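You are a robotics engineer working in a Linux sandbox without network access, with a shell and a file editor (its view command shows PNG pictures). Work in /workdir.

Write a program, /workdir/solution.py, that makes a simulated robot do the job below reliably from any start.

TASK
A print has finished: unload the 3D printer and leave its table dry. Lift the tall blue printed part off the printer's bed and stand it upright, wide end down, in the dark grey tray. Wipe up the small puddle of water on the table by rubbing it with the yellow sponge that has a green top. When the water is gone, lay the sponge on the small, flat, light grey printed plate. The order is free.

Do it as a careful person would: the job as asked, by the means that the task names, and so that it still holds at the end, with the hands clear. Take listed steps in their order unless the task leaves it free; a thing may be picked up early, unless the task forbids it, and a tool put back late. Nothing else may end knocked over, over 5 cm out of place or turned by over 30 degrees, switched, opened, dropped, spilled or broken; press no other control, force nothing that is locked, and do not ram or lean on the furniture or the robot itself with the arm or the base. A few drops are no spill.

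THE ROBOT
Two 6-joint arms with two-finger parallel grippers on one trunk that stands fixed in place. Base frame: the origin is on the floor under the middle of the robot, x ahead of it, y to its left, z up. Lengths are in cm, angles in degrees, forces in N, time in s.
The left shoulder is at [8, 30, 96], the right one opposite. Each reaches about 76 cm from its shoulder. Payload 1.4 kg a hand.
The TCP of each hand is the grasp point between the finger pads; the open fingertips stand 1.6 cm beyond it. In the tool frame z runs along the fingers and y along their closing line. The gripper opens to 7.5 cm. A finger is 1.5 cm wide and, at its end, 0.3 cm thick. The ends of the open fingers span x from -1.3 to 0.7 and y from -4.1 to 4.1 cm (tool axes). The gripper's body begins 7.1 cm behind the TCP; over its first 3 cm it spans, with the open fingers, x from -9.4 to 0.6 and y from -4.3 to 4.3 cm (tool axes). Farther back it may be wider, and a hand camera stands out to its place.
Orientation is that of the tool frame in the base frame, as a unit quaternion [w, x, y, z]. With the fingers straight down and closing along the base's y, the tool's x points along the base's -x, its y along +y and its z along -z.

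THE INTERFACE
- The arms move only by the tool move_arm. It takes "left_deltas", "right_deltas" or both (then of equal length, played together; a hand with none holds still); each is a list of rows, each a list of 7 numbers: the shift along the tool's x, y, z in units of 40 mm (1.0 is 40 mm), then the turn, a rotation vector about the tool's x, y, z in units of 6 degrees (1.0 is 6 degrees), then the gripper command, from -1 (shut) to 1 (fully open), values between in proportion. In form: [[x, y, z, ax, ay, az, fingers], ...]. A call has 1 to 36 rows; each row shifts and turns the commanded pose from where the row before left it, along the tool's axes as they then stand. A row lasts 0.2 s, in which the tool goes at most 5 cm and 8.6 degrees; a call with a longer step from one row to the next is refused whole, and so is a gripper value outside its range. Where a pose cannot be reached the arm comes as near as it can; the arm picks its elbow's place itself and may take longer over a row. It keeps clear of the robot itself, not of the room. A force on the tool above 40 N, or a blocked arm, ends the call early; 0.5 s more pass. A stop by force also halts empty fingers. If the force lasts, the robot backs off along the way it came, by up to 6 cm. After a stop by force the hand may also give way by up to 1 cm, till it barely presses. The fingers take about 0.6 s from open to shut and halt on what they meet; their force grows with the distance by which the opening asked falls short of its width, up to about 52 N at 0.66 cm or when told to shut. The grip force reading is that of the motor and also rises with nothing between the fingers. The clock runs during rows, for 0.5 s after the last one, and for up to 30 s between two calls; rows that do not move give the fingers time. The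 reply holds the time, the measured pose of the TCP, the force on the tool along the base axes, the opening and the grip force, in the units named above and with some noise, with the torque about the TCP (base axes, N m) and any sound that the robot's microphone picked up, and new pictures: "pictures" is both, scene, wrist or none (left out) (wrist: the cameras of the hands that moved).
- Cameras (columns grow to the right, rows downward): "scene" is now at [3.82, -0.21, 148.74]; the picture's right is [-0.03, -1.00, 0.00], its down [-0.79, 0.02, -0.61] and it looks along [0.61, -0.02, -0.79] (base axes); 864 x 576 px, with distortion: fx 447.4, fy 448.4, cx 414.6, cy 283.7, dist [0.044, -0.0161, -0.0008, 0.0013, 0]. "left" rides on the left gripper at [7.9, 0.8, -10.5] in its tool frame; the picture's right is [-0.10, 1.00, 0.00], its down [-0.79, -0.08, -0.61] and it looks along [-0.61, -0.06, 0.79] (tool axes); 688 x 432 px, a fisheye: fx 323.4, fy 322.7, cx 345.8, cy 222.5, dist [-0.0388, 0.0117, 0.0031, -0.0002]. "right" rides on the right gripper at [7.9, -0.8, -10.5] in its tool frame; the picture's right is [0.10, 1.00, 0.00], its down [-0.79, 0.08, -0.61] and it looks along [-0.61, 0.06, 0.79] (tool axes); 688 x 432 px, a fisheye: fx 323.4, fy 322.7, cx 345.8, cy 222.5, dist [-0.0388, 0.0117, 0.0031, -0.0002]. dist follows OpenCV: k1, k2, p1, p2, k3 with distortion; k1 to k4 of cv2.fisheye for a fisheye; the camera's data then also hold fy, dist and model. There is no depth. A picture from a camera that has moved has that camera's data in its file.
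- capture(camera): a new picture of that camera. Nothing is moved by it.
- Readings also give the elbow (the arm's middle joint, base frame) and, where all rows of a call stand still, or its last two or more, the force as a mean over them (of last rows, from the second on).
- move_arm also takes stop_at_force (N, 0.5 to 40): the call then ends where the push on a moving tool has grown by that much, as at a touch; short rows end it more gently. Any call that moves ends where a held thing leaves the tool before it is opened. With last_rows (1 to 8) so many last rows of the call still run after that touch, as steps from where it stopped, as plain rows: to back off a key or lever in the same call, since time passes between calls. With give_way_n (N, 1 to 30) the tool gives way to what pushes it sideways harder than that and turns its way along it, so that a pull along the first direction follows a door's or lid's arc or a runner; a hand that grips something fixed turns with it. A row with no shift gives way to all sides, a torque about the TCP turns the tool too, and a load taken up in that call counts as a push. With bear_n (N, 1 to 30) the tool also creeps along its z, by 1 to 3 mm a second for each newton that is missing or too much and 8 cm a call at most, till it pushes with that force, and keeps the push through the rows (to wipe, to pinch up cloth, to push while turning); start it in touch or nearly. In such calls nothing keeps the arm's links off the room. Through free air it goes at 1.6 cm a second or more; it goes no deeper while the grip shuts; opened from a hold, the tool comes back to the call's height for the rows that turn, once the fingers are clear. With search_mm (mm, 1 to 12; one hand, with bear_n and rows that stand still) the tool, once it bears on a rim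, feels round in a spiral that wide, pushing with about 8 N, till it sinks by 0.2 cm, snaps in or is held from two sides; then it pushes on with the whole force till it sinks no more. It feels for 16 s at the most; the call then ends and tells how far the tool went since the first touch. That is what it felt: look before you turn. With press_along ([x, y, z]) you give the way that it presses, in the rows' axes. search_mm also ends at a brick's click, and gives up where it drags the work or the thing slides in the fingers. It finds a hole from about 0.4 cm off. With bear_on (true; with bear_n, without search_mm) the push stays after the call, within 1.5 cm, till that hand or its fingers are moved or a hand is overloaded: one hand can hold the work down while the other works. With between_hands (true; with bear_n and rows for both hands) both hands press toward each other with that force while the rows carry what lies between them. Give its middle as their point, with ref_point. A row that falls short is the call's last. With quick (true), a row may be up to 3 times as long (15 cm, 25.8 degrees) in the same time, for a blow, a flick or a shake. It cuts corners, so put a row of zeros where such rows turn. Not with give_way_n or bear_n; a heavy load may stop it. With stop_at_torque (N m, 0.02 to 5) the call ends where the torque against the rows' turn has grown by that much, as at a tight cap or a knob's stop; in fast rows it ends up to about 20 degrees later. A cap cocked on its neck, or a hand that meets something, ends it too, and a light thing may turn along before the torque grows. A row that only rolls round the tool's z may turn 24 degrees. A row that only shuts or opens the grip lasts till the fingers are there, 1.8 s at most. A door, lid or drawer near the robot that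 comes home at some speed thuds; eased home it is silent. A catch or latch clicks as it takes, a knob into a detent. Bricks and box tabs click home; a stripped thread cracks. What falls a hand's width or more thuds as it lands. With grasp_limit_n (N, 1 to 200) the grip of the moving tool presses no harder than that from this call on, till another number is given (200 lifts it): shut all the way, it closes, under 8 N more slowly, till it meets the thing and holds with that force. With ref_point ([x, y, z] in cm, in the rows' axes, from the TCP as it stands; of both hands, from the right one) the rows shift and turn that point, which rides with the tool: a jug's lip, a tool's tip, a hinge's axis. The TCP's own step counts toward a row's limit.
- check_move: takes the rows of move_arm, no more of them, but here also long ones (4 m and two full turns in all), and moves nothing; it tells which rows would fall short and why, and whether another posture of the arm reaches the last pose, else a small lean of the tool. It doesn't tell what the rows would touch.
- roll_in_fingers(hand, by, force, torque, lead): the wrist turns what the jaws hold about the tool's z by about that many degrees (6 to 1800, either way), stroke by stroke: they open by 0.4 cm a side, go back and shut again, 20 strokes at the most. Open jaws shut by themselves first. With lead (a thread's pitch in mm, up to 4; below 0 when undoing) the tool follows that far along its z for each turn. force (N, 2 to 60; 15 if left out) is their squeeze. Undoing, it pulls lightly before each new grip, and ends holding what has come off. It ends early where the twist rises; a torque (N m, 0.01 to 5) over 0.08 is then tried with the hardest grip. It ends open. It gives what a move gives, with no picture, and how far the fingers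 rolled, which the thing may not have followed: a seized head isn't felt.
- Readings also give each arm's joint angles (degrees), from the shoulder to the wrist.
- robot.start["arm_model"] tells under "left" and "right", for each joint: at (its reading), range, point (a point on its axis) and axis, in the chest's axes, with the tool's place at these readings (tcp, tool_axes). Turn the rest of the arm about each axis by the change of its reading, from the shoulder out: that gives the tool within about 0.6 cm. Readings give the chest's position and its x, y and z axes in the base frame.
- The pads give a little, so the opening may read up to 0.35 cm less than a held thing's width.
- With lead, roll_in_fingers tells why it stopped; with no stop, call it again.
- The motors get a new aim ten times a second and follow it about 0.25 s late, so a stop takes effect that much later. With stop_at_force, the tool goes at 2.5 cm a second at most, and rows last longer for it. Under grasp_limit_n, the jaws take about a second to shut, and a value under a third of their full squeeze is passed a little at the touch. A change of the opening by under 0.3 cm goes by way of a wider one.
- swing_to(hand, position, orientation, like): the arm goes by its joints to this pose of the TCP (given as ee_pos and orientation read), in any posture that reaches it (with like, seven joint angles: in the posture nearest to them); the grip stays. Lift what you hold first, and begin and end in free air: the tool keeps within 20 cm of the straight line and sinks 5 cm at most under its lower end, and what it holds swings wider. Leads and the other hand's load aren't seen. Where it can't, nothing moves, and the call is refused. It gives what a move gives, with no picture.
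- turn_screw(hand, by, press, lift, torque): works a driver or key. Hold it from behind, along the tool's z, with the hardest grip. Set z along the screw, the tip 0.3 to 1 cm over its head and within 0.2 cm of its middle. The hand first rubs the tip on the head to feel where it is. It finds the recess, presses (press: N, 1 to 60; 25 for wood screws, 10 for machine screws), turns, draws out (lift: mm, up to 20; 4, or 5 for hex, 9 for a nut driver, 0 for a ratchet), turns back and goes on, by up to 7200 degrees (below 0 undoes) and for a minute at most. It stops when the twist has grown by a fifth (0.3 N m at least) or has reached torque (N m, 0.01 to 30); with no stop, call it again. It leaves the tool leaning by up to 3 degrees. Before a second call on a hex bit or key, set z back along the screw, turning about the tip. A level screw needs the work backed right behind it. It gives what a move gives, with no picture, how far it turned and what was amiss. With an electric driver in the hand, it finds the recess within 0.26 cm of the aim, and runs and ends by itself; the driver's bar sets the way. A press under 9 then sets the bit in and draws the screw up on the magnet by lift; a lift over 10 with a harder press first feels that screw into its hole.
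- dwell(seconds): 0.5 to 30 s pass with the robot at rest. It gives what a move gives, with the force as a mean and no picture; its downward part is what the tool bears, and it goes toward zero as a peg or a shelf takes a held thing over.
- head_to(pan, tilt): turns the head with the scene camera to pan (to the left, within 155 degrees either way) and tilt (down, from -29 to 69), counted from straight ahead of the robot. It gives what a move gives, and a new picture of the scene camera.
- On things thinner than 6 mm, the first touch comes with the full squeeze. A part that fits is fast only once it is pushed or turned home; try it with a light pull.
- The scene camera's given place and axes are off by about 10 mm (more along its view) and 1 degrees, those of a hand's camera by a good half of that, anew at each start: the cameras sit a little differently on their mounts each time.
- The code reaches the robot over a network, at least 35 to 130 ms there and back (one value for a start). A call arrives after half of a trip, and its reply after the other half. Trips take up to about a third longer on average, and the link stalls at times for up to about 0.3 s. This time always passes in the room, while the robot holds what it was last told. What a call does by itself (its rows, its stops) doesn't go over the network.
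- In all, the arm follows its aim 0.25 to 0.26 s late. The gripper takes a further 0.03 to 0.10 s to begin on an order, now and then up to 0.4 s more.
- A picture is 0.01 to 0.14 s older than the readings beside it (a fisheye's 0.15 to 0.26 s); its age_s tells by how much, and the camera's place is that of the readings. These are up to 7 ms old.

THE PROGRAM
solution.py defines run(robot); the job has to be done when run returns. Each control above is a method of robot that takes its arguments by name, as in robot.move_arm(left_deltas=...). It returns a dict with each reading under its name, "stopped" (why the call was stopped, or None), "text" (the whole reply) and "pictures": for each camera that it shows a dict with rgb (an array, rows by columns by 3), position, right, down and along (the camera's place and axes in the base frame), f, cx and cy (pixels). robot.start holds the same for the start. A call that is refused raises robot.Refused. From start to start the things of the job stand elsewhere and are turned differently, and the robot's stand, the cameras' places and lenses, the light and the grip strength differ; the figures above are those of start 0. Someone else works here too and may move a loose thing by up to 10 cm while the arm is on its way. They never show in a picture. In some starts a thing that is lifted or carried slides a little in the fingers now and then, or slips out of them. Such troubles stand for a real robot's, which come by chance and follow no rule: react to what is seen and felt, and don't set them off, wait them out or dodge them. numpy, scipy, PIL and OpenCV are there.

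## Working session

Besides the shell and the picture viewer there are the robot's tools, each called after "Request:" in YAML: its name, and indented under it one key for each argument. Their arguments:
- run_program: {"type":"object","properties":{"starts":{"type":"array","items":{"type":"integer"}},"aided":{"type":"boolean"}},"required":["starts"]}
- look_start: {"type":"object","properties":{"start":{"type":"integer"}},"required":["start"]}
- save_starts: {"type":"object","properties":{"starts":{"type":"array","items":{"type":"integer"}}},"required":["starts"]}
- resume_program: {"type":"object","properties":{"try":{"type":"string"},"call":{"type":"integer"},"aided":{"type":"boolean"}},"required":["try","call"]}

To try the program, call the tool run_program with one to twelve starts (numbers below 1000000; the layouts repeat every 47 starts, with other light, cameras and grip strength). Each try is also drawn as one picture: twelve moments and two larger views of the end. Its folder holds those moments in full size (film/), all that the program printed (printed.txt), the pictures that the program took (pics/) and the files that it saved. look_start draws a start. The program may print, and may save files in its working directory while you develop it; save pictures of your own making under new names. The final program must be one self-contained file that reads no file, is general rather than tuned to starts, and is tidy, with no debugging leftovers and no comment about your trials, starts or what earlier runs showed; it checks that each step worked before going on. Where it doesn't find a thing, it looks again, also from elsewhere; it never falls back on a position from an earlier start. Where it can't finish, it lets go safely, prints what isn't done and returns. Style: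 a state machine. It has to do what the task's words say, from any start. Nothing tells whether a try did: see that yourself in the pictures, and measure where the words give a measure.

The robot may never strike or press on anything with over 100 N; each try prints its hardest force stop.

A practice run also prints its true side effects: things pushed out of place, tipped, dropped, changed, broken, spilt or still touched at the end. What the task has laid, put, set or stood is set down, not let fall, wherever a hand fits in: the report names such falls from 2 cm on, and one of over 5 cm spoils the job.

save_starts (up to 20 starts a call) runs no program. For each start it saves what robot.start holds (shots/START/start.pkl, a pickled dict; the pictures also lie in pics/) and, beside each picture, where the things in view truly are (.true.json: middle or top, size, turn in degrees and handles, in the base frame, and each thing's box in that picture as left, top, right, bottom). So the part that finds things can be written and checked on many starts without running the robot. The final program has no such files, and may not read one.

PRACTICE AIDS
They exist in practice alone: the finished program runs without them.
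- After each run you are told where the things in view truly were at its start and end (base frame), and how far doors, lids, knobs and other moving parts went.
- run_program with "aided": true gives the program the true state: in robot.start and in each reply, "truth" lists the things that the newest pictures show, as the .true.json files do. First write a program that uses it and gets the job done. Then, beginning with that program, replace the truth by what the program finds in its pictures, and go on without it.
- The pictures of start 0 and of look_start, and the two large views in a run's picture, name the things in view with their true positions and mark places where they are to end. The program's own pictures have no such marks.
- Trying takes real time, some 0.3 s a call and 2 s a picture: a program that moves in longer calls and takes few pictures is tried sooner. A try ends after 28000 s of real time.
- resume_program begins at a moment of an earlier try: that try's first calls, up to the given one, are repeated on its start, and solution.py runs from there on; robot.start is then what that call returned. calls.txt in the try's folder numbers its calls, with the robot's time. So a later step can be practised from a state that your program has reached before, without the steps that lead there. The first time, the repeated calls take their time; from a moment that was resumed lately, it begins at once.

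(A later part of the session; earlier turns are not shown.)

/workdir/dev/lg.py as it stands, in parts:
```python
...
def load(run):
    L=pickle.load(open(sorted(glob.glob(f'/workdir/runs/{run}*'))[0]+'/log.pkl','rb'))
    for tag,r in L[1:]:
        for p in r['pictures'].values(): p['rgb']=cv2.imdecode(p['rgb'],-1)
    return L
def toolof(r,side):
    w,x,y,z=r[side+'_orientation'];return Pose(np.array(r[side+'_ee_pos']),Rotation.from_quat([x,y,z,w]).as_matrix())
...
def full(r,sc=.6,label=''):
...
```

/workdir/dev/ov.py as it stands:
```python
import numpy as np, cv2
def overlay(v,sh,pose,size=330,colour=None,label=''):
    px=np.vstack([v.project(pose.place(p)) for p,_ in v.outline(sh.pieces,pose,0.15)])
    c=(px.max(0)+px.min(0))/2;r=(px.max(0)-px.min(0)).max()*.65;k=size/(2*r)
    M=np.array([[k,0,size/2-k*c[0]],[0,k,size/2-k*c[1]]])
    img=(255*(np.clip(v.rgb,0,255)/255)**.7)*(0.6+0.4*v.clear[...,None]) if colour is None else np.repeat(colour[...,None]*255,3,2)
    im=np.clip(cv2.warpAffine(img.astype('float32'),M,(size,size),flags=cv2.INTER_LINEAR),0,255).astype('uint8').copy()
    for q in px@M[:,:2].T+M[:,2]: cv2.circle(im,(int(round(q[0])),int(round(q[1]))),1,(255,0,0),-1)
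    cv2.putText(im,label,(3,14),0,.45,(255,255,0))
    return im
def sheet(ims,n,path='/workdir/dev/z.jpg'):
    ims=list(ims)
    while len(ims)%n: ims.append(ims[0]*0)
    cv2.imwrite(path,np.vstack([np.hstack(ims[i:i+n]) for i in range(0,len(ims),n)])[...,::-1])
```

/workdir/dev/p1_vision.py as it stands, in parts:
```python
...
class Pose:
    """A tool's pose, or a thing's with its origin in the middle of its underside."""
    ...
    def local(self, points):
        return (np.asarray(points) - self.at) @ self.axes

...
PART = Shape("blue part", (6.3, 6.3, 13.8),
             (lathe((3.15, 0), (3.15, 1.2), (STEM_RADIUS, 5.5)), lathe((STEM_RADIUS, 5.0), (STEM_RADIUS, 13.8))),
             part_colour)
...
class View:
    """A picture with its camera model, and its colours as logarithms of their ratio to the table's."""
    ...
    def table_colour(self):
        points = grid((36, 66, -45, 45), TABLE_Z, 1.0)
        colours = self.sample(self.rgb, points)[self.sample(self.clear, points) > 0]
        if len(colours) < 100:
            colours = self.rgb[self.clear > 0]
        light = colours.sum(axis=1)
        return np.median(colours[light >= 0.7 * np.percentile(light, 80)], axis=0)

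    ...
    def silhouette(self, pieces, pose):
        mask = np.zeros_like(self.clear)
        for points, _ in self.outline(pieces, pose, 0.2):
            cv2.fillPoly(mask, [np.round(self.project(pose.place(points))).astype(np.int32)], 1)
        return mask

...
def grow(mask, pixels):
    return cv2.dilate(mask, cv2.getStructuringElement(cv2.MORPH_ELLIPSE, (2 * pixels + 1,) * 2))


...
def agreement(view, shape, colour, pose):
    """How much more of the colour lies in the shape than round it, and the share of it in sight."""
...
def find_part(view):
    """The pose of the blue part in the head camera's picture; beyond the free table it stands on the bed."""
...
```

Request:
run_program:
  starts: [3,4,8,9,10,12,13,14]
  aided: true

```text
start 3: the program ran to its end; ended at 176 s after 105 calls; force stops 0; side effects: none; picture: runs/009_start3/film.png
truly, at the start (base frame, cm): blue printed part middle [81.0, 23.9, 105.8], turned -90.0 degrees; finished parts tray middle [65.2, 1.6, 91.4], turned 103.0 degrees; sponge middle [56.8, -45.2, 91.6]; grey printed plate middle [51.0, -5.2, 90.7], turned -86.0 degrees; hex key middle [65.0, 34.0, 90.2], turned -78.0 degrees; pliers middle [47.2, 59.9, 90.8], turned -90.0 degrees; scrap tub middle [68.0, -37.0, 93.5], turned -90.0 degrees; printed test cube middle [68.5, 51.0, 91.0], turned 21.0 degrees
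truly, at the end (base frame, cm): blue printed part middle [65.6, 1.9, 97.3], turned -99.0 degrees; finished parts tray middle [65.2, 1.6, 91.4], turned 103.0 degrees; sponge middle [51.8, -4.3, 93.0]; grey printed plate middle [51.0, -5.2, 90.7], turned -87.0 degrees; pliers middle [47.2, 59.9, 90.8], turned -90.0 degrees
truly, parts that move: print bed slides from 0 (shut) to 170 (open) mm: 170 at the start, 170 to 170 on the way, 170 at the end; head cable chain slides from 0 (shut) to 55 (open) mm: 0 at the start, 0 to 0 on the way, 0 at the end; print key slides from 0 (shut) to 3 (open) mm: -0 at the start, -0 to -0 on the way, -0 at the end; heat key slides from 0 (shut) to 3 (open) mm: -0 at the start, -0 to -0 on the way, -0 at the end; printer gantry slides from 0 (shut) to 168 (open) mm: 0 at the start, 0 to 0.1 on the way, 0.1 at the end; bed key slides from 0 (shut) to 3 (open) mm: -0 at the start, -0 to -0 on the way, -0 at the end; printer power switch turns from -14 (shut) to 14 (open) degrees: 14 at the start, 14 to 14 on the way, 14 at the end; bed cable chain slides from 0 (shut) to 85 (open) mm: 85 at the start, 85 to 85 on the way, 85 at the end
blue p [ 0.2 -0.5  5.9] 0; sponge [-0.9  0.8  2.3] ; part-ok sponge-ok 
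The job is done.

start 4: the program ran to its end; ended at 269 s after 153 calls; force stops 0; side effects: none; picture: runs/009_start4/film.png
truly, at the start (base frame, cm): blue printed part middle [81.0, 23.9, 105.8], turned -90.0 degrees; finished parts tray middle [63.4, 1.9, 91.4], turned -63.0 degrees; sponge middle [39.9, -32.0, 91.6]; grey printed plate middle [45.4, -10.1, 90.7], turned -113.0 degrees; hex key middle [65.0, 34.0, 90.2], turned -78.0 degrees; pliers middle [47.2, 59.9, 90.8], turned -90.0 degrees
truly, at the end (base frame, cm): blue printed part middle [81.0, 23.9, 105.8], turned -90.0 degrees; finished parts tray middle [63.4, 1.9, 91.4], turned -63.0 degrees; sponge middle [45.0, -9.7, 93.0]; grey printed plate middle [45.4, -10.1, 90.7], turned -113.0 degrees; pliers middle [47.2, 59.9, 90.8], turned -90.0 degrees
truly, parts that move: print bed slides from 0 (shut) to 170 (open) mm: 170 at the start, 170 to 170 on the way, 170 at the end; head cable chain slides from 0 (shut) to 55 (open) mm: 0 at the start, 0 to 0 on the way, 0 at the end; print key slides from 0 (shut) to 3 (open) mm: -0 at the start, -0 to -0 on the way, -0 at the end; heat key slides from 0 (shut) to 3 (open) mm: -0 at the start, -0 to -0 on the way, -0 at the end; printer gantry slides from 0 (shut) to 168 (open) mm: 0 at the start, 0 to 0 on the way, 0 at the end; bed key slides from 0 (shut) to 3 (open) mm: -0 at the start, -0 to -0 on the way, -0 at the end; printer power switch turns from -14 (shut) to 14 (open) degrees: 14 at the start, 14 to 14 on the way, 14 at the end; stop key slides from 0 (shut) to 3 (open) mm: -0 at the start, -0 to -0 on the way, -0 at the end
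blue p [-11.6  25.7  14.4] 0; sponge [-0.2 -0.5  2.3] ; PREPARE SURVEY GRASP_PART 
GRASP_PART failed: the hand camera does not see the blue part
 RECOVER SURVEY GRASP_PART 
GRASP_PART failed: the hand camera does not see the blue part
 RECOVER SURVEY GRASP_PART 
GRASP_PART failed: the hand camera does not see the blue part
 RECOVER SURVEY GRASP_PART 
GRASP_PART failed: the hand camera does not see the blue part
 RECOVER SURVEY GRASP_PART 
GRASP_PART failed: the hand camera does not see the blue part
 RECOVER SURVEY GRASP_PART 
GRASP_PART failed: the hand camera does not see the blue part
 RECOVER SURVEY sponge-ok 
Not done: the blue part does not stand in the tray.

start 8: the program ran to its end; ended at 155 s after 94 calls; force stops 0; side effects: none; picture: runs/009_start8/film.png
truly, at the start (base frame, cm): blue printed part middle [76.0, 23.9, 105.8], turned -90.0 degrees; finished parts tray middle [56.2, 7.5, 91.4], turned 97.0 degrees; sponge middle [51.8, -35.9, 91.6]; grey printed plate middle [33.8, -9.1, 90.7], turned 93.0 degrees; hex key middle [60.0, 34.0, 90.2], turned -78.0 degrees; pliers middle [42.2, 59.9, 90.8], turned -90.0 degrees; printed test cube middle [63.5, 51.0, 91.0], turned 21.0 degrees; scrap tub middle [63.0, -37.0, 93.5], turned -90.0 degrees; bed cleaner spray trigger middle [60.5, -66.7, 108.0], turned to -0.0 degrees (shut 0.0, open 20.0); bed cleaner spray middle [62.0, -64.0, 101.2], turned 60.0 degrees; printed gear middle [60.0, 60.0, 90.8], turned -90.0 degrees
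truly, at the end (base frame, cm): blue printed part middle [56.7, 7.5, 97.3], turned -118.0 degrees; finished parts tray middle [56.2, 7.5, 91.4], turned 97.0 degrees; sponge middle [34.2, -7.9, 93.0]; grey printed plate middle [33.8, -9.0, 90.7], turned 93.0 degrees; pliers middle [42.2, 59.9, 90.8], turned -90.0 degrees; printed gear middle [60.0, 60.0, 90.8], turned -90.0 degrees; bed cleaner spray trigger middle [60.5, -66.7, 108.0], turned to -0.0 degrees (shut 0.0, open 20.0); bed cleaner spray middle [62.0, -64.0, 101.2], turned 60.0 degrees; printed test cube middle [63.5, 51.0, 91.0], turned 21.0 degrees; failed print middle [59.1, 77.2, 91.3], turned -16.0 degrees
truly, parts that move: bed cleaner spray trigger turns from 0 (shut) to 20 (open) degrees: -0 at the start, -0 to -0 on the way, -0 at the end; print bed slides from 0 (shut) to 170 (open) mm: 170 at the start, 170 to 170 on the way, 170 at the end; head cable chain slides from 0 (shut) to 55 (open) mm: 0 at the start, 0 to 0 on the way, 0 at the end; printer gantry slides from 0 (shut) to 168 (open) mm: 0 at the start, 0 to 0.1 on the way, 0.1 at the end; print key slides from 0 (shut) to 3 (open) mm: -0 at the start, -0 to -0 on the way, -0 at the end; heat key slides from 0 (shut) to 3 (open) mm: -0 at the start, -0 to -0 on the way, -0 at the end; bed cable chain slides from 0 (shut) to 85 (open) mm: 85 at the start, 85 to 85 on the way, 85 at the end; bed key slides from 0 (shut) to 3 (open) mm: -0 at the start, -0 to -0 on the way, -0 at the end
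blue p [-0.1 -0.5  5.9] 0; sponge [ 1.1 -0.5  2.3] ; part-ok sponge-ok 
The job is done.

start 9: the program ran to its end; ended at 195 s after 117 calls; force stops 0; side effects: none; picture: runs/009_start9/film.png
truly, at the start (base frame, cm): blue printed part middle [81.0, 23.9, 105.8], turned -90.0 degrees; finished parts tray middle [66.3, -2.9, 91.4], turned 88.0 degrees; sponge middle [57.0, -31.5, 91.6]; grey printed plate middle [41.9, -5.2, 90.7], turned 26.0 degrees; hex key middle [65.0, 34.0, 90.2], turned -78.0 degrees; pliers middle [47.2, 59.9, 90.8], turned -90.0 degrees; scrap tub middle [68.0, -37.0, 93.5], turned -90.0 degrees; printed test cube middle [68.5, 51.0, 91.0], turned 21.0 degrees
truly, at the end (base frame, cm): blue printed part middle [66.3, -2.2, 97.3], turned -104.0 degrees; finished parts tray middle [66.3, -2.9, 91.4], turned 88.0 degrees; sponge middle [42.5, -4.6, 93.0]; grey printed plate middle [42.3, -5.0, 90.7], turned 26.0 degrees; pliers middle [47.2, 59.9, 90.8], turned -90.0 degrees
truly, parts that move: print bed slides from 0 (shut) to 170 (open) mm: 170 at the start, 170 to 170 on the way, 170 at the end; head cable chain slides from 0 (shut) to 55 (open) mm: 0 at the start, 0 to 0 on the way, 0 at the end; print key slides from 0 (shut) to 3 (open) mm: -0 at the start, -0 to -0 on the way, -0 at the end; heat key slides from 0 (shut) to 3 (open) mm: -0 at the start, -0 to -0 on the way, -0 at the end; bed key slides from 0 (shut) to 3 (open) mm: -0 at the start, -0 to -0 on the way, -0 at the end; printer gantry slides from 0 (shut) to 168 (open) mm: 0 at the start, 0 to 0.1 on the way, 0.1 at the end; printer power switch turns from -14 (shut) to 14 (open) degrees: 14 at the start, 14 to 14 on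 the way, 14 at the end; bed cable chain slides from 0 (shut) to 85 (open) mm: 85 at the start, 85 to 85 on the way, 85 at the end
blue p [0.7 0.  5.9] 0; sponge [0.4 0.3 2.3] ; part-ok GRASP_SPONGE CHECK_WATER WIPE CHECK_WATER LAY_SPONGE 
LAY_SPONGE failed: the sponge is not in the hand
 RECOVER SURVEY GRASP_SPONGE CHECK_WATER LAY_SPONGE SURVEY 
The job is done.

start 10: the program ran to its end; ended at 157 s after 101 calls; force stops 0; side effects: none; picture: runs/009_start10/film.png
truly, at the start (base frame, cm): blue printed part middle [81.0, 28.9, 105.8], turned -90.0 degrees; finished parts tray middle [63.1, 10.0, 91.4], turned 171.0 degrees; sponge middle [45.0, -38.7, 91.6]; grey printed plate middle [43.6, 3.4, 90.7], turned -100.0 degrees; hex key middle [65.0, 39.0, 90.2], turned -78.0 degrees; scrap tub middle [68.0, -32.0, 93.5], turned -90.0 degrees; pliers middle [47.2, 64.9, 90.8], turned -90.0 degrees
truly, at the end (base frame, cm): blue printed part middle [60.5, 10.5, 97.3], turned -109.0 degrees; finished parts tray middle [63.1, 10.0, 91.4], turned 171.0 degrees; sponge middle [45.0, 4.2, 93.0]; grey printed plate middle [43.6, 3.5, 90.7], turned -100.0 degrees; pliers middle [47.2, 64.9, 90.8], turned -90.0 degrees; bed cleaner spray trigger middle [65.5, -61.7, 108.0], turned to -0.0 degrees (shut 0.0, open 20.0)
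truly, parts that move: bed cleaner spray trigger turns from 0 (shut) to 20 (open) degrees: -0 at the start, -0 to -0 on the way, -0 at the end; print bed slides from 0 (shut) to 170 (open) mm: 170 at the start, 170 to 170 on the way, 170 at the end; head cable chain slides from 0 (shut) to 55 (open) mm: 0 at the start, 0 to 0 on the way, 0 at the end; printer gantry slides from 0 (shut) to 168 (open) mm: 0 at the start, 0 to 0.1 on the way, 0.1 at the end; print key slides from 0 (shut) to 3 (open) mm: -0 at the start, -0 to -0 on the way, -0 at the end; heat key slides from 0 (shut) to 3 (open) mm: -0 at the start, -0 to -0 on the way, -0 at the end; bed cable chain slides from 0 (shut) to 85 (open) mm: 85 at the start, 85 to 85 on the way, 85 at the end; bed key slides from 0 (shut) to 3 (open) mm: -0 at the start, -0 to -0 on the way, -0 at the end
blue p [ 2.6 -0.1  5.9] 0; sponge [-0.9  1.3  2.3] ; part-ok sponge-ok 
The job is done.

start 12: the program ran to its end; ended at 160 s after 104 calls; force stops 0; side effects: none; picture: runs/009_start12/film.png
truly, at the start (base frame, cm): blue printed part middle [81.0, 28.9, 105.8], turned -90.0 degrees; finished parts tray middle [67.5, 12.5, 91.4], turned 89.0 degrees; sponge middle [49.7, -28.5, 91.6]; grey printed plate middle [49.9, 3.2, 90.7], turned 57.0 degrees; hex key middle [65.0, 39.0, 90.2], turned -78.0 degrees; scrap tub middle [68.0, -32.0, 93.5], turned -90.0 degrees; pliers middle [47.2, 64.9, 90.8], turned -90.0 degrees
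truly, at the end (base frame, cm): blue printed part middle [67.6, 12.6, 97.3], turned -116.0 degrees; finished parts tray middle [67.5, 12.5, 91.4], turned 89.0 degrees; sponge middle [50.8, 3.8, 93.0]; grey printed plate middle [50.0, 3.3, 90.7], turned 57.0 degrees; pliers middle [47.2, 64.9, 90.8], turned -90.0 degrees; bed cleaner spray trigger middle [65.5, -61.7, 108.0], turned to -0.0 degrees (shut 0.0, open 20.0)
truly, parts that move: bed cleaner spray trigger turns from 0 (shut) to 20 (open) degrees: -0 at the start, -0 to -0 on the way, -0 at the end; print bed slides from 0 (shut) to 170 (open) mm: 170 at the start, 170 to 170 on the way, 170 at the end; head cable chain slides from 0 (shut) to 55 (open) mm: 0 at the start, 0 to 0 on the way, 0 at the end; printer gantry slides from 0 (shut) to 168 (open) mm: 0 at the start, 0 to 0.1 on the way, 0.1 at the end; print key slides from 0 (shut) to 3 (open) mm: -0 at the start, -0 to -0 on the way, -0 at the end; heat key slides from 0 (shut) to 3 (open) mm: -0 at the start, -0 to -0 on the way, -0 at the end; bed cable chain slides from 0 (shut) to 85 (open) mm: 85 at the start, 85 to 85 on the way, 85 at the end; bed key slides from 0 (shut) to 3 (open) mm: -0 at the start, -0 to -0 on the way, -0 at the end
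blue p [ 0.1 -0.1  5.9] 0; sponge [ 0.9 -0.4  2.3] ; part-ok sponge-ok 
The job is done.

start 13: the program ran to its end; ended at 158 s after 98 calls; force stops 0; side effects: none; picture: runs/009_start13/film.png
truly, at the start (base frame, cm): blue printed part middle [76.0, 23.9, 105.8], turned -90.0 degrees; finished parts tray middle [60.4, 7.4, 91.4], turned 97.0 degrees; sponge middle [50.4, -39.8, 91.6]; grey printed plate middle [40.7, -9.6, 90.7], turned -43.0 degrees; hex key middle [60.0, 34.0, 90.2], turned -78.0 degrees; pliers middle [42.2, 59.9, 90.8], turned -90.0 degrees; printed test cube middle [63.5, 51.0, 91.0], turned 21.0 degrees; scrap tub middle [63.0, -37.0, 93.5], turned -90.0 degrees; bed cleaner spray trigger middle [60.5, -66.7, 108.0], turned to -0.0 degrees (shut 0.0, open 20.0); bed cleaner spray middle [62.0, -64.0, 101.2], turned 60.0 degrees; printed gear middle [60.0, 60.0, 90.8], turned -90.0 degrees
truly, at the end (base frame, cm): blue printed part middle [60.8, 7.8, 97.3], turned -114.0 degrees; finished parts tray middle [60.4, 7.4, 91.4], turned 97.0 degrees; sponge middle [41.6, -9.9, 93.0]; grey printed plate middle [40.7, -9.6, 90.7], turned -43.0 degrees; pliers middle [42.2, 59.9, 90.8], turned -90.0 degrees; printed gear middle [60.0, 60.0, 90.8], turned -90.0 degrees; bed cleaner spray trigger middle [60.5, -66.7, 108.0], turned to -0.0 degrees (shut 0.0, open 20.0); bed cleaner spray middle [62.0, -64.0, 101.2], turned 60.0 degrees; printed test cube middle [63.5, 51.0, 91.0], turned 21.0 degrees
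truly, parts that move: bed cleaner spray trigger turns from 0 (shut) to 20 (open) degrees: -0 at the start, -0 to -0 on the way, -0 at the end; print bed slides from 0 (shut) to 170 (open) mm: 170 at the start, 170 to 170 on the way, 170 at the end; head cable chain slides from 0 (shut) to 55 (open) mm: 0 at the start, 0 to 0 on the way, 0 at the end; print key slides from 0 (shut) to 3 (open) mm: -0 at the start, -0 to -0 on the way, -0 at the end; heat key slides from 0 (shut) to 3 (open) mm: -0 at the start, -0 to -0 on the way, -0 at the end; printer gantry slides from 0 (shut) to 168 (open) mm: 0 at the start, 0 to 0.1 on the way, 0.1 at the end; bed key slides from 0 (shut) to 3 (open) mm: -0 at the start, -0 to -0 on the way, -0 at the end; bed cable chain slides from 0 (shut) to 85 (open) mm: 85 at the start, 85 to 85 on the way, 85 at the end
blue p [ 0.3 -0.4  5.9] 0; sponge [0.9 0.4 2.3] ; part-ok sponge-ok 
The job is done.

start 14: the program ran to its end; ended at 156 s after 101 calls; force stops 0; side effects: none; picture: runs/009_start14/film.png
truly, at the start (base frame, cm): blue printed part middle [81.0, 28.9, 105.8], turned -90.0 degrees; finished parts tray middle [65.8, 14.5, 91.4], turned 103.0 degrees; sponge middle [45.3, -30.8, 91.6]; grey printed plate middle [42.0, -0.9, 90.7], turned -112.0 degrees; hex key middle [65.0, 39.0, 90.2], turned -78.0 degrees; scrap tub middle [68.0, -32.0, 93.5], turned -90.0 degrees; pliers middle [47.2, 64.9, 90.8], turned -90.0 degrees
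truly, at the end (base frame, cm): blue printed part middle [65.7, 14.3, 97.3], turned -91.0 degrees; finished parts tray middle [65.8, 14.5, 91.4], turned 103.0 degrees; sponge middle [42.2, 0.5, 93.0]; grey printed plate middle [42.0, -0.9, 90.7], turned -112.0 degrees; bed cleaner spray trigger middle [65.5, -61.7, 108.0], turned to -0.0 degrees (shut 0.0, open 20.0)
truly, parts that move: bed cleaner spray trigger turns from 0 (shut) to 20 (open) degrees: -0 at the start, -0 to -0 on the way, -0 at the end; print bed slides from 0 (shut) to 170 (open) mm: 170 at the start, 170 to 170 on the way, 170 at the end; print key slides from 0 (shut) to 3 (open) mm: -0 at the start, -0 to -0 on the way, -0 at the end; head cable chain slides from 0 (shut) to 55 (open) mm: 0 at the start, 0 to 0 on the way, 0 at the end; heat key slides from 0 (shut) to 3 (open) mm: -0 at the start, -0 to -0 on the way, -0 at the end; bed key slides from 0 (shut) to 3 (open) mm: -0 at the start, -0 to -0 on the way, -0 at the end; printer power switch turns from -14 (shut) to 14 (open) degrees: 14 at the start, 14 to 14 on the way, 14 at the end; stop key slides from 0 (shut) to 3 (open) mm: -0 at the start, -0 to -0 on the way, -0 at the end
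blue p [-0.2  0.1  5.9] 0; sponge [-1.4 -0.3  2.3] ; part-ok sponge-ok 
The job is done.
```

```bash
cd /workdir; ls runs | tail -9; grep -n "== GRASP_PART" -A12 runs/009_start4/trace.txt | cut -c1-160 | head -14; echo; grep -n "== WIPE" -A70 runs/009_start9/trace.txt | cut -c1-170 | grep -v "n=1 d=0.6" | head -60; cd dev; python3 - <<'E'
from lg import *
L=load('009_start4')
ks=[k for k,(t,r) in enumerate(L) if t=='GRASP_PART' and r['pictures']][:3]
ims=[full(L[k][1],.58,f'4 #{k}') for k in ks]
L=load('009_start9')
ks=[k for k,(t,r) in enumerate(L) if t in('CHECK_WATER','LAY_SPONGE') and 'right' in r['pictures']][:3]
ims+=[full(L[k][1],.58,f'9 #{k}') for k in ks]
sheet(ims,3)
E
```

```text
008_start9
009_start10
009_start12
009_start13
009_start14
009_start3
009_start4
009_start8
009_start9
19:== GRASP_PART
20-  #11 t=17.1 l n=9 d=25.0 at=[ 34.2   33.43 103.38] hd=0 lean=40.2 w=7.5 F=[0.0, 1.3, 2.9]  
21-  #12 t=19.9 l n=11 d=31.3 at=[ 64.21  24.98 109.3 ] hd=-5 lean=87.1 w=7.5 F=[-5.2, 1.0, -0.8]  
22-  #13 t=20.7 l n=1 d=0.0 at=[ 64.2   24.96 109.31] hd=-5 lean=87.1 w=7.5 F=[-3.2, 0.4, -0.7] PIC 
23-    fit blue part hand: mid [ 82.06  23.54 102.07] yaw -0 tilt [-2.2  2. ] agr 0.91/1.00 truth [81.0, 23.9, 105.8] -90.0 0
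24-  #14 t=24.1 l n=13 d=10.2 at=[ 74.12  24.2  106.81] hd=-5 lean=99.2 w=7.5 F=[-6.2, 0.5, 0.3]  
25-  #15 t=24.9 l n=1 d=0.5 at=[ 74.1   24.22 107.28] hd=-5 lean=100.4 w=7.5 F=[-1.2, 0.5, 1.0]  
26-  #16 t=26.0 l n=2 d=0.9 at=[ 74.    24.42 106.7 ] hd=-5 lean=99.6 w=7.5 F=[0.2, -0.9, 1.8]  
27-  #17 t=26.8 l n=1 d=0.0 at=[ 74.    24.42 106.69] hd=-5 lean=99.6 w=7.5 F=[-0.1, 0.0, 1.5] PIC 
28-    fit blue part hand: mid [ 82.7   23.57 102.82] yaw -0 tilt [-1.7  5.6] agr 0.94/1.00 truth [81.0, 23.9, 105.8] -90.0 0
29-  #18 t=29.9 l n=11 d=8.3 at=[ 82.38  23.66 104.9 ] hd=-5 lean=102.3 w=7.5 F=[-2.8, 0.3, 1.2]  
30-  #19 t=31.1 l n=3 d=2.2 at=[ 82.26  23.77 106.55] hd=-5 lean=105.0 w=7.5 F=[9.2, -1.0, -0.9]  
31-  #20 t=31.8 l n=1 d=0.6 at=[ 82.22  23.76 106.89] hd=-5 lean=105.2 w=7.5 F=[5.7, -2.0, -1.0]  
--

106:== WIPE
107-  #61 t=101.0 r n=9 d=27.9 at=[ 57.49 -28.35 104.1 ] hd=9 lean=32.7 w=2.62 F=[-12.0, 0.1, -7.1]  
108-    touch_down to [ 57.62 -27.62  94.8 ]
109-  #62 t=102.5 r n=5 d=3.4 at=[ 57.58 -27.52  99.51] hd=11 lean=31.0 w=2.62 F=[8.0, -0.1, 2.0]  
110-  #63 t=103.5 r n=2 d=1.3 at=[ 57.56 -27.42 100.64] hd=11 lean=32.4 w=2.62 F=[7.2, -0.3, 1.9]  
111-  #64 t=104.8 r n=4 d=3.0 at=[ 57.62 -27.41  97.92] hd=11 lean=32.7 w=2.62 F=[7.1, 0.1, 2.2]  
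120-    touch -0.75 above expected, height_error 0.45
121-  #73 t=118.6 r n=36 d=9.3 at=[ 54.46 -19.55  94.1 ] hd=11 lean=35.0 w=2.62 F=[3.2, -0.6, 1.1]  
122-  #74 t=125.4 r n=31 d=2.5 at=[ 56.48 -17.78  94.11] hd=11 lean=35.0 w=2.62 F=[1.3, -0.1, 0.8]  
123-  #75 t=126.7 r n=4 d=6.0 at=[ 56.02 -17.62 100.04] hd=11 lean=34.2 w=2.62 F=[-8.9, -2.3, -5.3]  
124-    held at [ 1.96 -0.12  3.91] lean 32.6
125-== CHECK_WATER
126-  #76 t=127.7 r n=2 d=2.0 at=[ 56.03 -17.62 102.02] hd=11 lean=34.2 w=2.62 F=[-7.5, -2.9, -4.0]  
127-  #77 t=130.4 r n=11 d=32.6 at=[ 32.13 -39.68 102.94] hd=-15 lean=32.2 w=2.62 F=[4.2, 0.5, 2.5]  
128-  #78 t=131.7 r n=1 d=0.0 at=[ 31.95 -39.55 102.79] hd=-15 lean=32.0 w=1.3 F=[0.6, 0.4, -1.3] PIC 
129-    fit sponge hand: mid [ 32.21 -40.39  99.08] yaw -15 tilt [0.5 0.4] agr 0.60/0.90 truth [31.9, -40.8, 99.5]  
130-  #79 t=132.9 head_to {'pan': 0, 'tilt': 47}
131-    fit blue part head: mid [65.86 -2.52 96.9 ] yaw 0 tilt [-0. -0.] agr 0.61/1.00 truth [66.3, -2.2, 97.3] -104.0 0
132-    fit tray head: mid [66.12 -3.23 91.4 ] yaw 89 tilt [0. 0.] agr 0.89/0.77 truth [66.3, -2.9, 91.4] 88.0 0
133-    fit plate head: mid [41.54 -5.69 90.7 ] yaw 25 tilt [0. 0.] agr 0.93/1.00 truth [41.9, -5.2, 90.7] 26.0 0
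134-    water None  headcorr [ 0.45  0.04 -0.6 ] [-0.08  0.77 -0.14]
135-    held at [ 1.96 -0.12  3.91] lean 32.6
136-== LAY_SPONGE
137-  #80 t=135.9 r n=9 d=25.9 at=[ 41.79 -15.66 101.59] hd=24 lean=31.8 w=0.77 F=[-4.3, -1.9, -2.5]  
138-LAY_SPONGE failed: the sponge is not in the hand
139-== RECOVER
140-  #81 t=138.5 r n=4 d=0.0 at=[ 41.78 -15.76 101.6 ] hd=24 lean=31.7 w=7.46 F=[-0.1, 0.4, 0.0]  
141-  #82 t=139.8 r n=4 d=7.0 at=[ 38.83 -16.86 107.07] hd=25 lean=31.7 w=7.46 F=[-1.6, -1.4, -4.7]  
142-== SURVEY
143-  #83 t=143.2 r n=14 d=39.4 at=[ 21.17 -55.62 103.04] hd=-59 lean=19.9 w=7.46 F=[-1.7, 3.0, -4.5]  
144-  #84 t=144.2 head_to {'pan': 0, 'tilt': 47}
145-    fit blue part head: mid [65.83 -2.52 96.9 ] yaw 0 tilt [-0. -0.] agr 0.61/1.00 truth [66.3, -2.2, 97.3] -104.0 0
146-    fit sponge head: mid [ 39.67 -15.79  91.6 ] yaw 6 tilt [-0. -0.] agr 0.89/1.00 truth [39.9, -15.2, 91.6]  
147-    fit tray head: mid [66.11 -3.24 91.4 ] yaw 89 tilt [0. 0.] agr 0.89/0.77 truth [66.3, -2.9, 91.4] 88.0 0
148-    fit plate head: mid [41.57 -5.67 90.7 ] yaw 26 tilt [0. 0.] agr 0.94/1.00 truth [41.9, -5.2, 90.7] 26.0 0
149-    water None ['the sponge does not lie on the plate'] headcorr [ 0.45  0.04 -0.6 ] [-0.08  0.77 -0.14]
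150-== GRASP_SPONGE
151-  #85 t=148.4 r n=13 d=38.9 at=[ 33.53 -17.25 102.63] hd=5 lean=31.3 w=7.46 F=[-2.4, -4.6, -4.0]  
152-  #86 t=149.2 r n=1 d=0.0 at=[ 33.52 -17.23 102.63] hd=5 lean=31.3 w=7.46 F=[-1.3, -2.5, -2.9] PIC 
153-    fit sponge hand: mid [ 38.69 -15.2   92.32] yaw 5 tilt [0.4 5.7] agr 0.96/1.00 truth [39.9, -15.2, 91.6]  
154-  #87 t=151.4 r n=7 d=4.8 at=[ 35.7  -15.27  99.12] hd=6 lean=32.7 w=7.46 F=[0.0, -0.6, 2.7]  
155-  #88 t=152.2 r n=1 d=0.7 at=[ 35.35 -15.48  98.3 ] hd=5 lean=32.0 w=7.46 F=[3.3, 1.3, 2.6]  
156-  #89 t=153.0 r n=1 d=0.0 at=[ 35.34 -15.47  98.29] hd=5 lean=32.0 w=7.46 F=[1.5, 0.0, 1.0] PIC 
157-    fit sponge hand: mid [ 39.12 -15.15  91.83] yaw 6 tilt [0.5 3.5] agr 0.96/1.00 truth [39.9, -15.2, 91.6]  
158-  #90 t=155.6 r n=9 d=6.5 at=[ 38.98 -15.1   93.12] hd=6 lean=32.5 w=7.46 F=[-1.6, 1.0, 2.0]  
159-  #91 t=161.4 r n=8 d=0.0 at=[ 39.24 -15.01  93.21] hd=6 lean=33.0 w=3.17 F=[-1.5, -0.5, 2.2]  
160-  #92 t=162.8 r n=4 d=6.0 at=[ 35.75 -15.56  97.3 ] hd=6 lean=31.2 w=2.88 F=[0.2, -0.9, -2.5]  
161-  #93 t=163.6 r n=1 d=0.0 at=[ 35.75 -15.56  97.3 ] hd=6 lean=31.2 w=2.88 F=[0.6, -0.3, -2.8] PIC 
162-    fit sponge hand: mid [ 36.83 -15.29  94.7 ] yaw 6 tilt [-0.2  1.2] agr 0.84/0.71 truth [36.6, -15.6, 95.2]  
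163-    held at [1.26 0.16 4.14] lean 32.5
164-== CHECK_WATER
165-  #94 t=164.8 r n=3 d=4.7 at=[ 35.64 -15.61 102.03] hd=6 lean=31.4 w=2.88 F=[0.4, -1.8, -2.2]  
166-  #95 t=167.1 r n=8 d=24.5 at=[ 31.86 -39.83 103.24] hd=-15 lean=32.9 w=2.88 F=[-3.6, 1.4, -5.2]  
167-  #96 t=167.8 r n=1 d=0.0 at=[ 31.87 -39.83 103.24] hd=-15 lean=32.9 w=2.88 F=[-2.1, 1.9, -3.0] PIC 
168-    fit sponge hand: mid [ 33.06 -39.97 100.67] yaw -15 tilt [ 0.3 -0.5] agr 0.83/0.72 truth [32.6, -40.1, 101.2]  
169-  #97 t=169.0 head_to {'pan': 0, 'tilt': 47}
170-    fit blue part head: mid [65.52 -2.26 96.9 ] yaw 0 tilt [-0. -0.] agr 0.61/1.00 truth [66.3, -2.2, 97.3] -104.0 0
171-    fit tray head: mid [65.81 -2.87 91.4 ] yaw 88 tilt [0. 0.] agr 0.87/0.77 truth [66.3, -2.9, 91.4] 88.0 0
172-    fit plate head: mid [41.28 -5.22 90.7 ] yaw 24 tilt [0. 0.] agr 0.92/1.00 truth [41.9, -5.2, 90.7] 26.0 0
173-    water None  headcorr [ 0.34  0.22 -0.5 ] [-0.09  0.6   0.43]
```

View /workdir/dev/z.jpg

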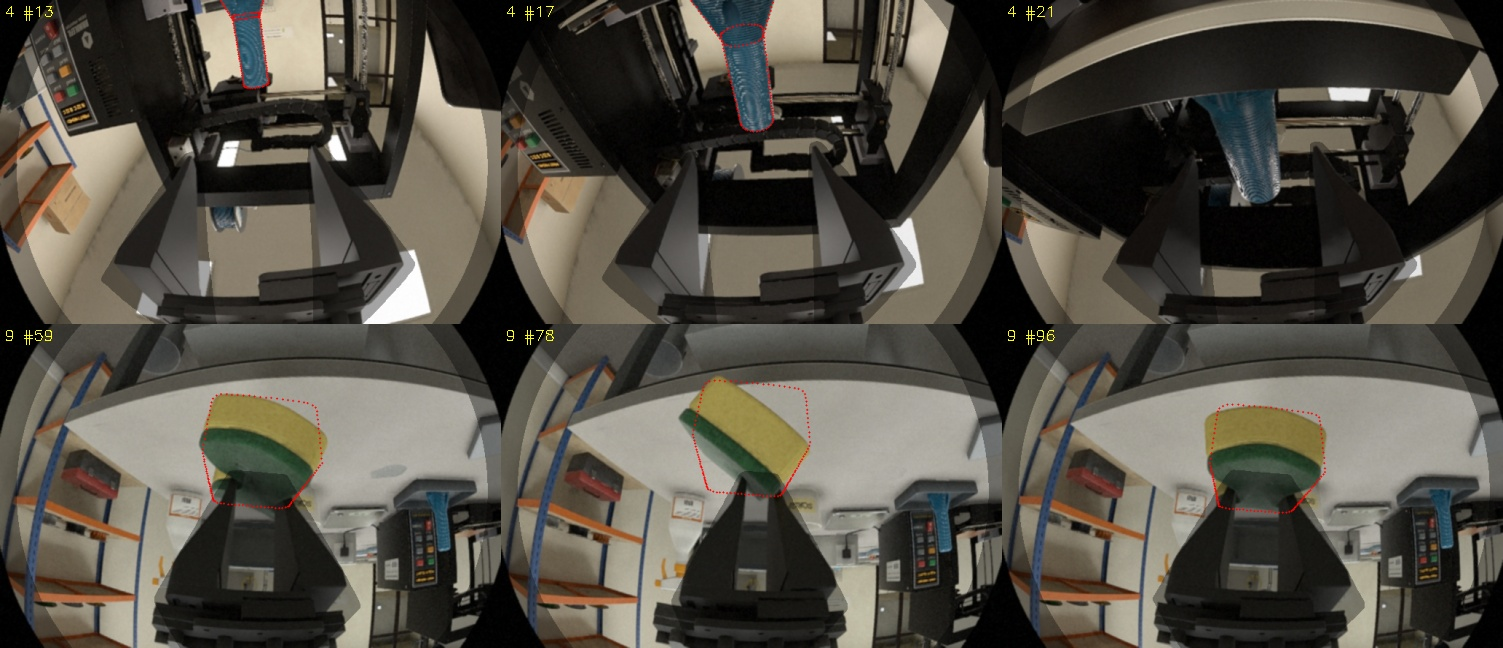

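```bash
cd /workdir/dev; grep -n "== GRASP_SPONGE" -A18 ../runs/009_start9/trace.txt | cut -c1-150 | head -20; cat > t10.py <<'E'
from lg import *
import glob,os,sys
for d in sorted(glob.glob('/workdir/runs/'+sys.argv[1]+'*')):
    run=os.path.basename(d);L=load(run);last=None
    for k,(t,r) in enumerate(L[1:],1):
        if t=='GRASP_SPONGE':
            for f in r.get('fits',[]):
                if f[2] is not None and r['right_width']>7: last=Pose(*f[2])
            if 'grasp_limit_n' in r['kw']:
                tool=toolof(r,'right');pre=toolof(L[k-1][1],'right')
                ws=[]
                for t2,r2 in L[k:]:
                    if r2['right_width']>7:break
                    if not ws or abs(ws[-1][1]-r2['right_width'])>.08: ws.append((t2[:4],r2['right_width']))
                print(run,'tcp in sponge',last.local(pre.at),last.local(tool.at),'roll %.0f'%np.degrees(np.arcsin(tool.axes[2,1])),'F',r['right_gripper_force'],ws)
E
python3 t10.py 00[789]
```

```text
82:== GRASP_SPONGE
83-  #49 t=77.7 r n=20 d=30.9 at=[ 54.59 -36.49 100.27] hd=76 lean=31.1 w=7.49 F=[-11.6, 4.5, -5.2]  
84-  #50 t=78.4 r n=1 d=0.0 at=[ 54.64 -36.39 100.3 ] hd=76 lean=31.1 w=7.49 F=[-5.3, 1.9, -2.1] PIC 
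85-    fit sponge hand: mid [ 56.89 -32.22  92.18] yaw 77 tilt [-2.5  0.6] agr 0.97/1.00 truth [57.0, -31.5, 91.6]  
86-  #51 t=79.9 r n=3 d=2.1 at=[ 55.1  -35.19  98.78] hd=77 lean=31.8 w=7.49 F=[0.1, 0.4, 2.0]  
87-  #52 t=80.6 r n=1 d=0.0 at=[ 55.1  -35.18  98.77] hd=77 lean=31.8 w=7.49 F=[0.2, -1.6, 1.5] PIC 
88-    fit sponge hand: mid [ 56.94 -32.16  92.05] yaw 77 tilt [-2.1  0.7] agr 0.96/1.00 truth [57.0, -31.5, 91.6]  
89-  #53 t=83.1 r n=8 d=6.3 at=[ 56.91 -32.13  93.8 ] hd=77 lean=32.6 w=7.49 F=[0.2, -0.7, 2.5]  
90-  #54 t=88.5 r n=8 d=0.0 at=[ 57.04 -32.02  93.63] hd=77 lean=32.8 w=3.07 F=[2.8, -1.6, 3.9]  
91-  #55 t=90.3 r n=4 d=6.0 at=[ 55.22 -34.78  97.45] hd=77 lean=32.1 w=2.62 F=[1.1, 1.0, -1.5]  
92-  #56 t=91.1 r n=1 d=0.0 at=[ 55.22 -34.78  97.45] hd=77 lean=32.1 w=2.62 F=[0.2, 0.2, -1.4] PIC 
93-    fit sponge hand: mid [ 55.94 -34.5   94.77] yaw 77 tilt [ -2.8 -10.7] agr 0.86/0.79 truth [55.8, -34.0, 95.1]  
94-    held at [ 1.96 -0.12  3.91] lean 32.6
95-== CHECK_WATER
96-  #57 t=92.4 r n=3 d=4.5 at=[ 55.09 -34.8  101.47] hd=77 lean=32.1 w=2.62 F=[-5.4, 1.9, -1.8]  
97-  #58 t=95.7 r n=14 d=21.3 at=[ 32.32 -39.89 102.78] hd=-15 lean=32.6 w=2.62 F=[3.3, -0.5, 2.3]  
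98-  #59 t=96.5 r n=1 d=0.0 at=[ 32.32 -39.89 102.78] hd=-15 lean=32.6 w=2.62 F=[3.0, -0.6, 2.9] PIC 
99-    fit sponge hand: mid [ 32.9  -40.11  99.98] yaw -15 tilt [ 0.3 -0.1] agr 0.85/0.78 truth [32.9, -40.1, 100.5]  
100-  #60 t=97.6 head_to {'pan': 0, 'tilt': 47}
--
007_start0 tcp in sponge [ 0.24 -0.04  2.97] [ 0.06 -0.06  2.94] roll 0 F 7.6 [('GRAS', 3.44), ('GRAS', 3.12), ('LAY_', 4.24)]
007_start1 tcp in sponge [-0.45  0.01  2.63] [-0.14 -0.11  2.64] roll 0 F 7.6 [('GRAS', 3.71), ('GRAS', 3.54), ('LAY_', 4.67)]
008_start2 tcp in sponge [-0.19 -0.11  2.56] [-0.04 -0.13  2.52] roll -0 F 7.8 [('GRAS', 3.98), ('GRAS', 3.64), ('LAY_', 4.76)]
008_start3 tcp in sponge [0.03 0.04 2.79] [-0.35  0.16  3.2 ] roll -1 F 7.2 [('GRAS', 3.3), ('GRAS', 2.98)]
008_start3 tcp in sponge [ 0.16 -0.02  2.63] [ 0.18 -0.06  2.65] roll 0 F 7.7 [('GRAS', 3.55), ('GRAS', 3.42), ('GRAS', 3.26)]
008_start3 tcp in sponge [0.46 0.29 2.4 ] [0.41 0.21 2.43] roll 0 F 7.8 [('GRAS', 3.71), ('GRAS', 3.39)]
008_start3 tcp in sponge [ 0.03 -0.05  2.79] [ 0.17 -0.19  2.94] roll -0 F 7.2 [('GRAS', 3.52), ('GRAS', 3.2), ('LAY_', 4.29)]
008_start4 tcp in sponge [-0.07 -0.36  2.9 ] [-0.3  -0.37  2.94] roll -0 F 7.8 [('GRAS', 3.07), ('GRAS', 2.73), ('WIPE', 2.58), ('WIPE', 2.41), ('LAY_', 3.44)]
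008_start5 tcp in sponge [ 0.1  -0.03  2.48] [-0.   -0.06  2.57] roll -0 F 7.5 [('GRAS', 3.66), ('GRAS', 3.37), ('LAY_', 4.48)]
008_start6 tcp in sponge [-0.18 -0.09  2.63] [-0.03 -0.13  2.52] roll 0 F 7.5 [('GRAS', 3.86), ('GRAS', 3.59), ('LAY_', 4.91)]
008_start7 tcp in sponge [0.   0.1  2.61] [-0.09  0.06  2.55] roll 0 F 7.6 [('GRAS', 3.51), ('GRAS', 3.22), ('LAY_', 4.35)]
008_start8 tcp in sponge [ 0.3  -0.22  2.56] [ 0.13 -0.36  2.81] roll 0 F 7.7 [('GRAS', 3.66), ('GRAS', 3.39)]
008_start8 tcp in sponge [-0.27  0.88  2.47] [-0.17  0.8   2.39] roll -0 F 7.3 [('GRAS', 2.67), ('GRAS', 2.04)]
008_start8 tcp in sponge [0.68 0.55 2.76] [0.75 0.46 2.48] roll -0 F 7.6 [('GRAS', 2.63), ('GRAS', 2.35), ('GRAS', 2.13)]
008_start8 tcp in sponge [0.05 0.04 2.72] [0.16 0.06 2.64] roll -0 F 7.4 [('GRAS', 3.56), ('GRAS', 3.21)]
008_start8 tcp in sponge [ 0.21 -0.18  2.87] [ 0.27 -0.27  3.19] roll -1 F 6.8 [('GRAS', 2.95), ('GRAS', 2.67)]
008_start9 tcp in sponge [-0.34 -0.07  3.97] [-0.49  0.58  4.01] roll -1 F 7.4 [('GRAS', 2.81), ('GRAS', 2.14), ('GRAS', 1.9), ('CHEC', 1.68), ('WIPE', 1.58), ('LAY_', 2.54)]
008_start9 tcp in sponge [-0.24  0.27  3.32] [-0.5   0.03  3.68] roll 0 F 7.8 [('GRAS', 3.0), ('GRAS', 2.54), ('LAY_', 2.28), ('LAY_', 3.36)]
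008_start9 tcp in sponge [-0.07  0.07  2.47] [ 0.06 -0.02  2.74] roll 0 F 7.4 [('GRAS', 3.55), ('GRAS', 3.12), ('LAY_', 4.46)]
009_start10 tcp in sponge [-0.03 -0.3   3.1 ] [-0.05 -0.28  3.08] roll 6 F 7.4 [('GRAS', 3.23), ('GRAS', 3.07), ('LAY_', 4.16)]
009_start12 tcp in sponge [0.05 0.05 2.67] [-0.21  0.03  3.  ] roll 0 F 7.7 [('GRAS', 3.38), ('GRAS', 3.12), ('LAY_', 4.22)]
009_start13 tcp in sponge [-0.15  0.05  2.97] [-0.03 -0.05  2.88] roll -0 F 7.2 [('GRAS', 3.52), ('GRAS', 3.2), ('LAY_', 4.19)]
009_start14 tcp in sponge [ 0.17 -0.    2.82] [0.34 0.01 2.93] roll -0 F 6.9 [('GRAS', 3.08), ('GRAS', 2.75), ('LAY_', 3.85)]
009_start3 tcp in sponge [-0.17  0.02  2.85] [-0.4   0.18  3.27] roll -0 F 7.2 [('GRAS', 3.07), ('GRAS', 2.91), ('LAY_', 4.03)]
009_start4 tcp in sponge [ 0.35 -0.24  2.79] [ 0.14 -0.31  2.82] roll 0 F 7.1 [('GRAS', 3.29), ('GRAS', 2.95), ('LAY_', 3.95)]
009_start8 tcp in sponge [ 0.32 -0.13  3.01] [ 0.14 -0.31  3.27] roll 4 F 7.1 [('GRAS', 3.06), ('GRAS', 2.72), ('LAY_', 3.85)]
009_start9 tcp in sponge [-0.04  0.04  3.35] [ 0.1  -0.06  3.19] roll -12 F 7.1 [('GRAS', 3.07), ('GRAS', 2.62), ('CHEC', 1.3), ('CHEC', 0.79)]
009_start9 tcp in sponge [-0.21  0.08  2.88] [0.05 0.15 2.99] roll 0 F 7.4 [('GRAS', 3.17), ('GRAS', 2.88), ('LAY_', 4.22)]
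```

```bash
cd /workdir/dev; cat > t11.py <<'E'
from lg import *
import glob,os,time,sys
ims=[]
for d in sorted(glob.glob('/workdir/runs/'+sys.argv[1]+'*')):
    run=os.path.basename(d);L=load(run)
    k=[k for k,(t,r) in enumerate(L) if t=='SURVEY' and 'scene' in r['pictures']][-1]
    r=L[k][1];v=View(r['pictures']['scene']);p=find_part(v)
    if p is None: print(run,'none');continue
    c=PART.colour(v);a=agreement(v,PART,c,p)[0]
    ins=v.silhouette(PART.pieces,p)>0;ar=(grow(ins.astype('uint8'),8)>0)&~(grow(ins.astype('uint8'),3)>0)
    rr,g,b=cv2.split(v.rgb);m=(np.minimum(b,1.35*g)-rr-2)/(b+rr+8)
    print(run,round(a,2),v.table_colour(),'in',np.percentile(m[ins],[5,25,50]),'around',np.percentile(m[ar],[50,75,95]))
    if a<0.8: ims+=[overlay(v,PART,p,240,label=f'{run} {a:.2f}'),overlay(v,PART,p,240,colour=c)]
sheet(ims[:12],6)
E
python3 t11.py 00[789]
```

```text
007_start0 0.78 [181.   163.56 144.39] in [0.1  0.24 0.38] around [-0.05 -0.04 -0.01]
007_start1 0.87 [214.37 198.76 183.46] in [0.19 0.28 0.38] around [-0.06  0.01  0.02]
008_start2 0.87 [176.6  169.11 160.02] in [0.21 0.32 0.41] around [-0.    0.03  0.05]
008_start3 0.87 [182.53 174.88 164.27] in [0.17 0.29 0.42] around [0.01 0.03 0.04]
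008_start4 0.81 [179.61 166.87 148.03] in [-0.03  0.24  0.41] around [-0.13 -0.09 -0.09]
008_start5 0.86 [182.35 174.04 156.77] in [0.19 0.28 0.37] around [-0.02 -0.    0.02]
008_start6 0.84 [195.48 181.71 174.33] in [0.19 0.3  0.41] around [0.   0.03 0.04]
008_start7 0.83 [170.57 153.24 135.84] in [0.09 0.21 0.33] around [-0.09 -0.03 -0.02]
008_start8 none
008_start9 none
009_start10 0.75 [196.3  183.15 173.06] in [0.15 0.27 0.4 ] around [0.01 0.02 0.04]
009_start12 0.73 [235.1  230.47 217.15] in [0.22 0.32 0.42] around [0.01 0.03 0.05]
009_start13 0.78 [184.69 178.84 165.74] in [0.17 0.29 0.42] around [0.01 0.03 0.04]
009_start14 0.84 [219.24 206.27 194.03] in [0.17 0.28 0.4 ] around [-0.01  0.02  0.03]
009_start3 0.89 [182.57 174.85 164.28] in [0.17 0.28 0.39] around [0.01 0.03 0.04]
009_start4 0.81 [179.86 167.01 148.21] in [-0.03  0.23  0.41] around [-0.13 -0.09 -0.09]
009_start8 0.74 [137.22 135.56 131.1 ] in [0.2  0.32 0.45] around [0.04 0.06 0.08]
009_start9 0.61 [156.85 169.04 165.08] in [0.21 0.34 0.44] around [0.09 0.11 0.14]
```

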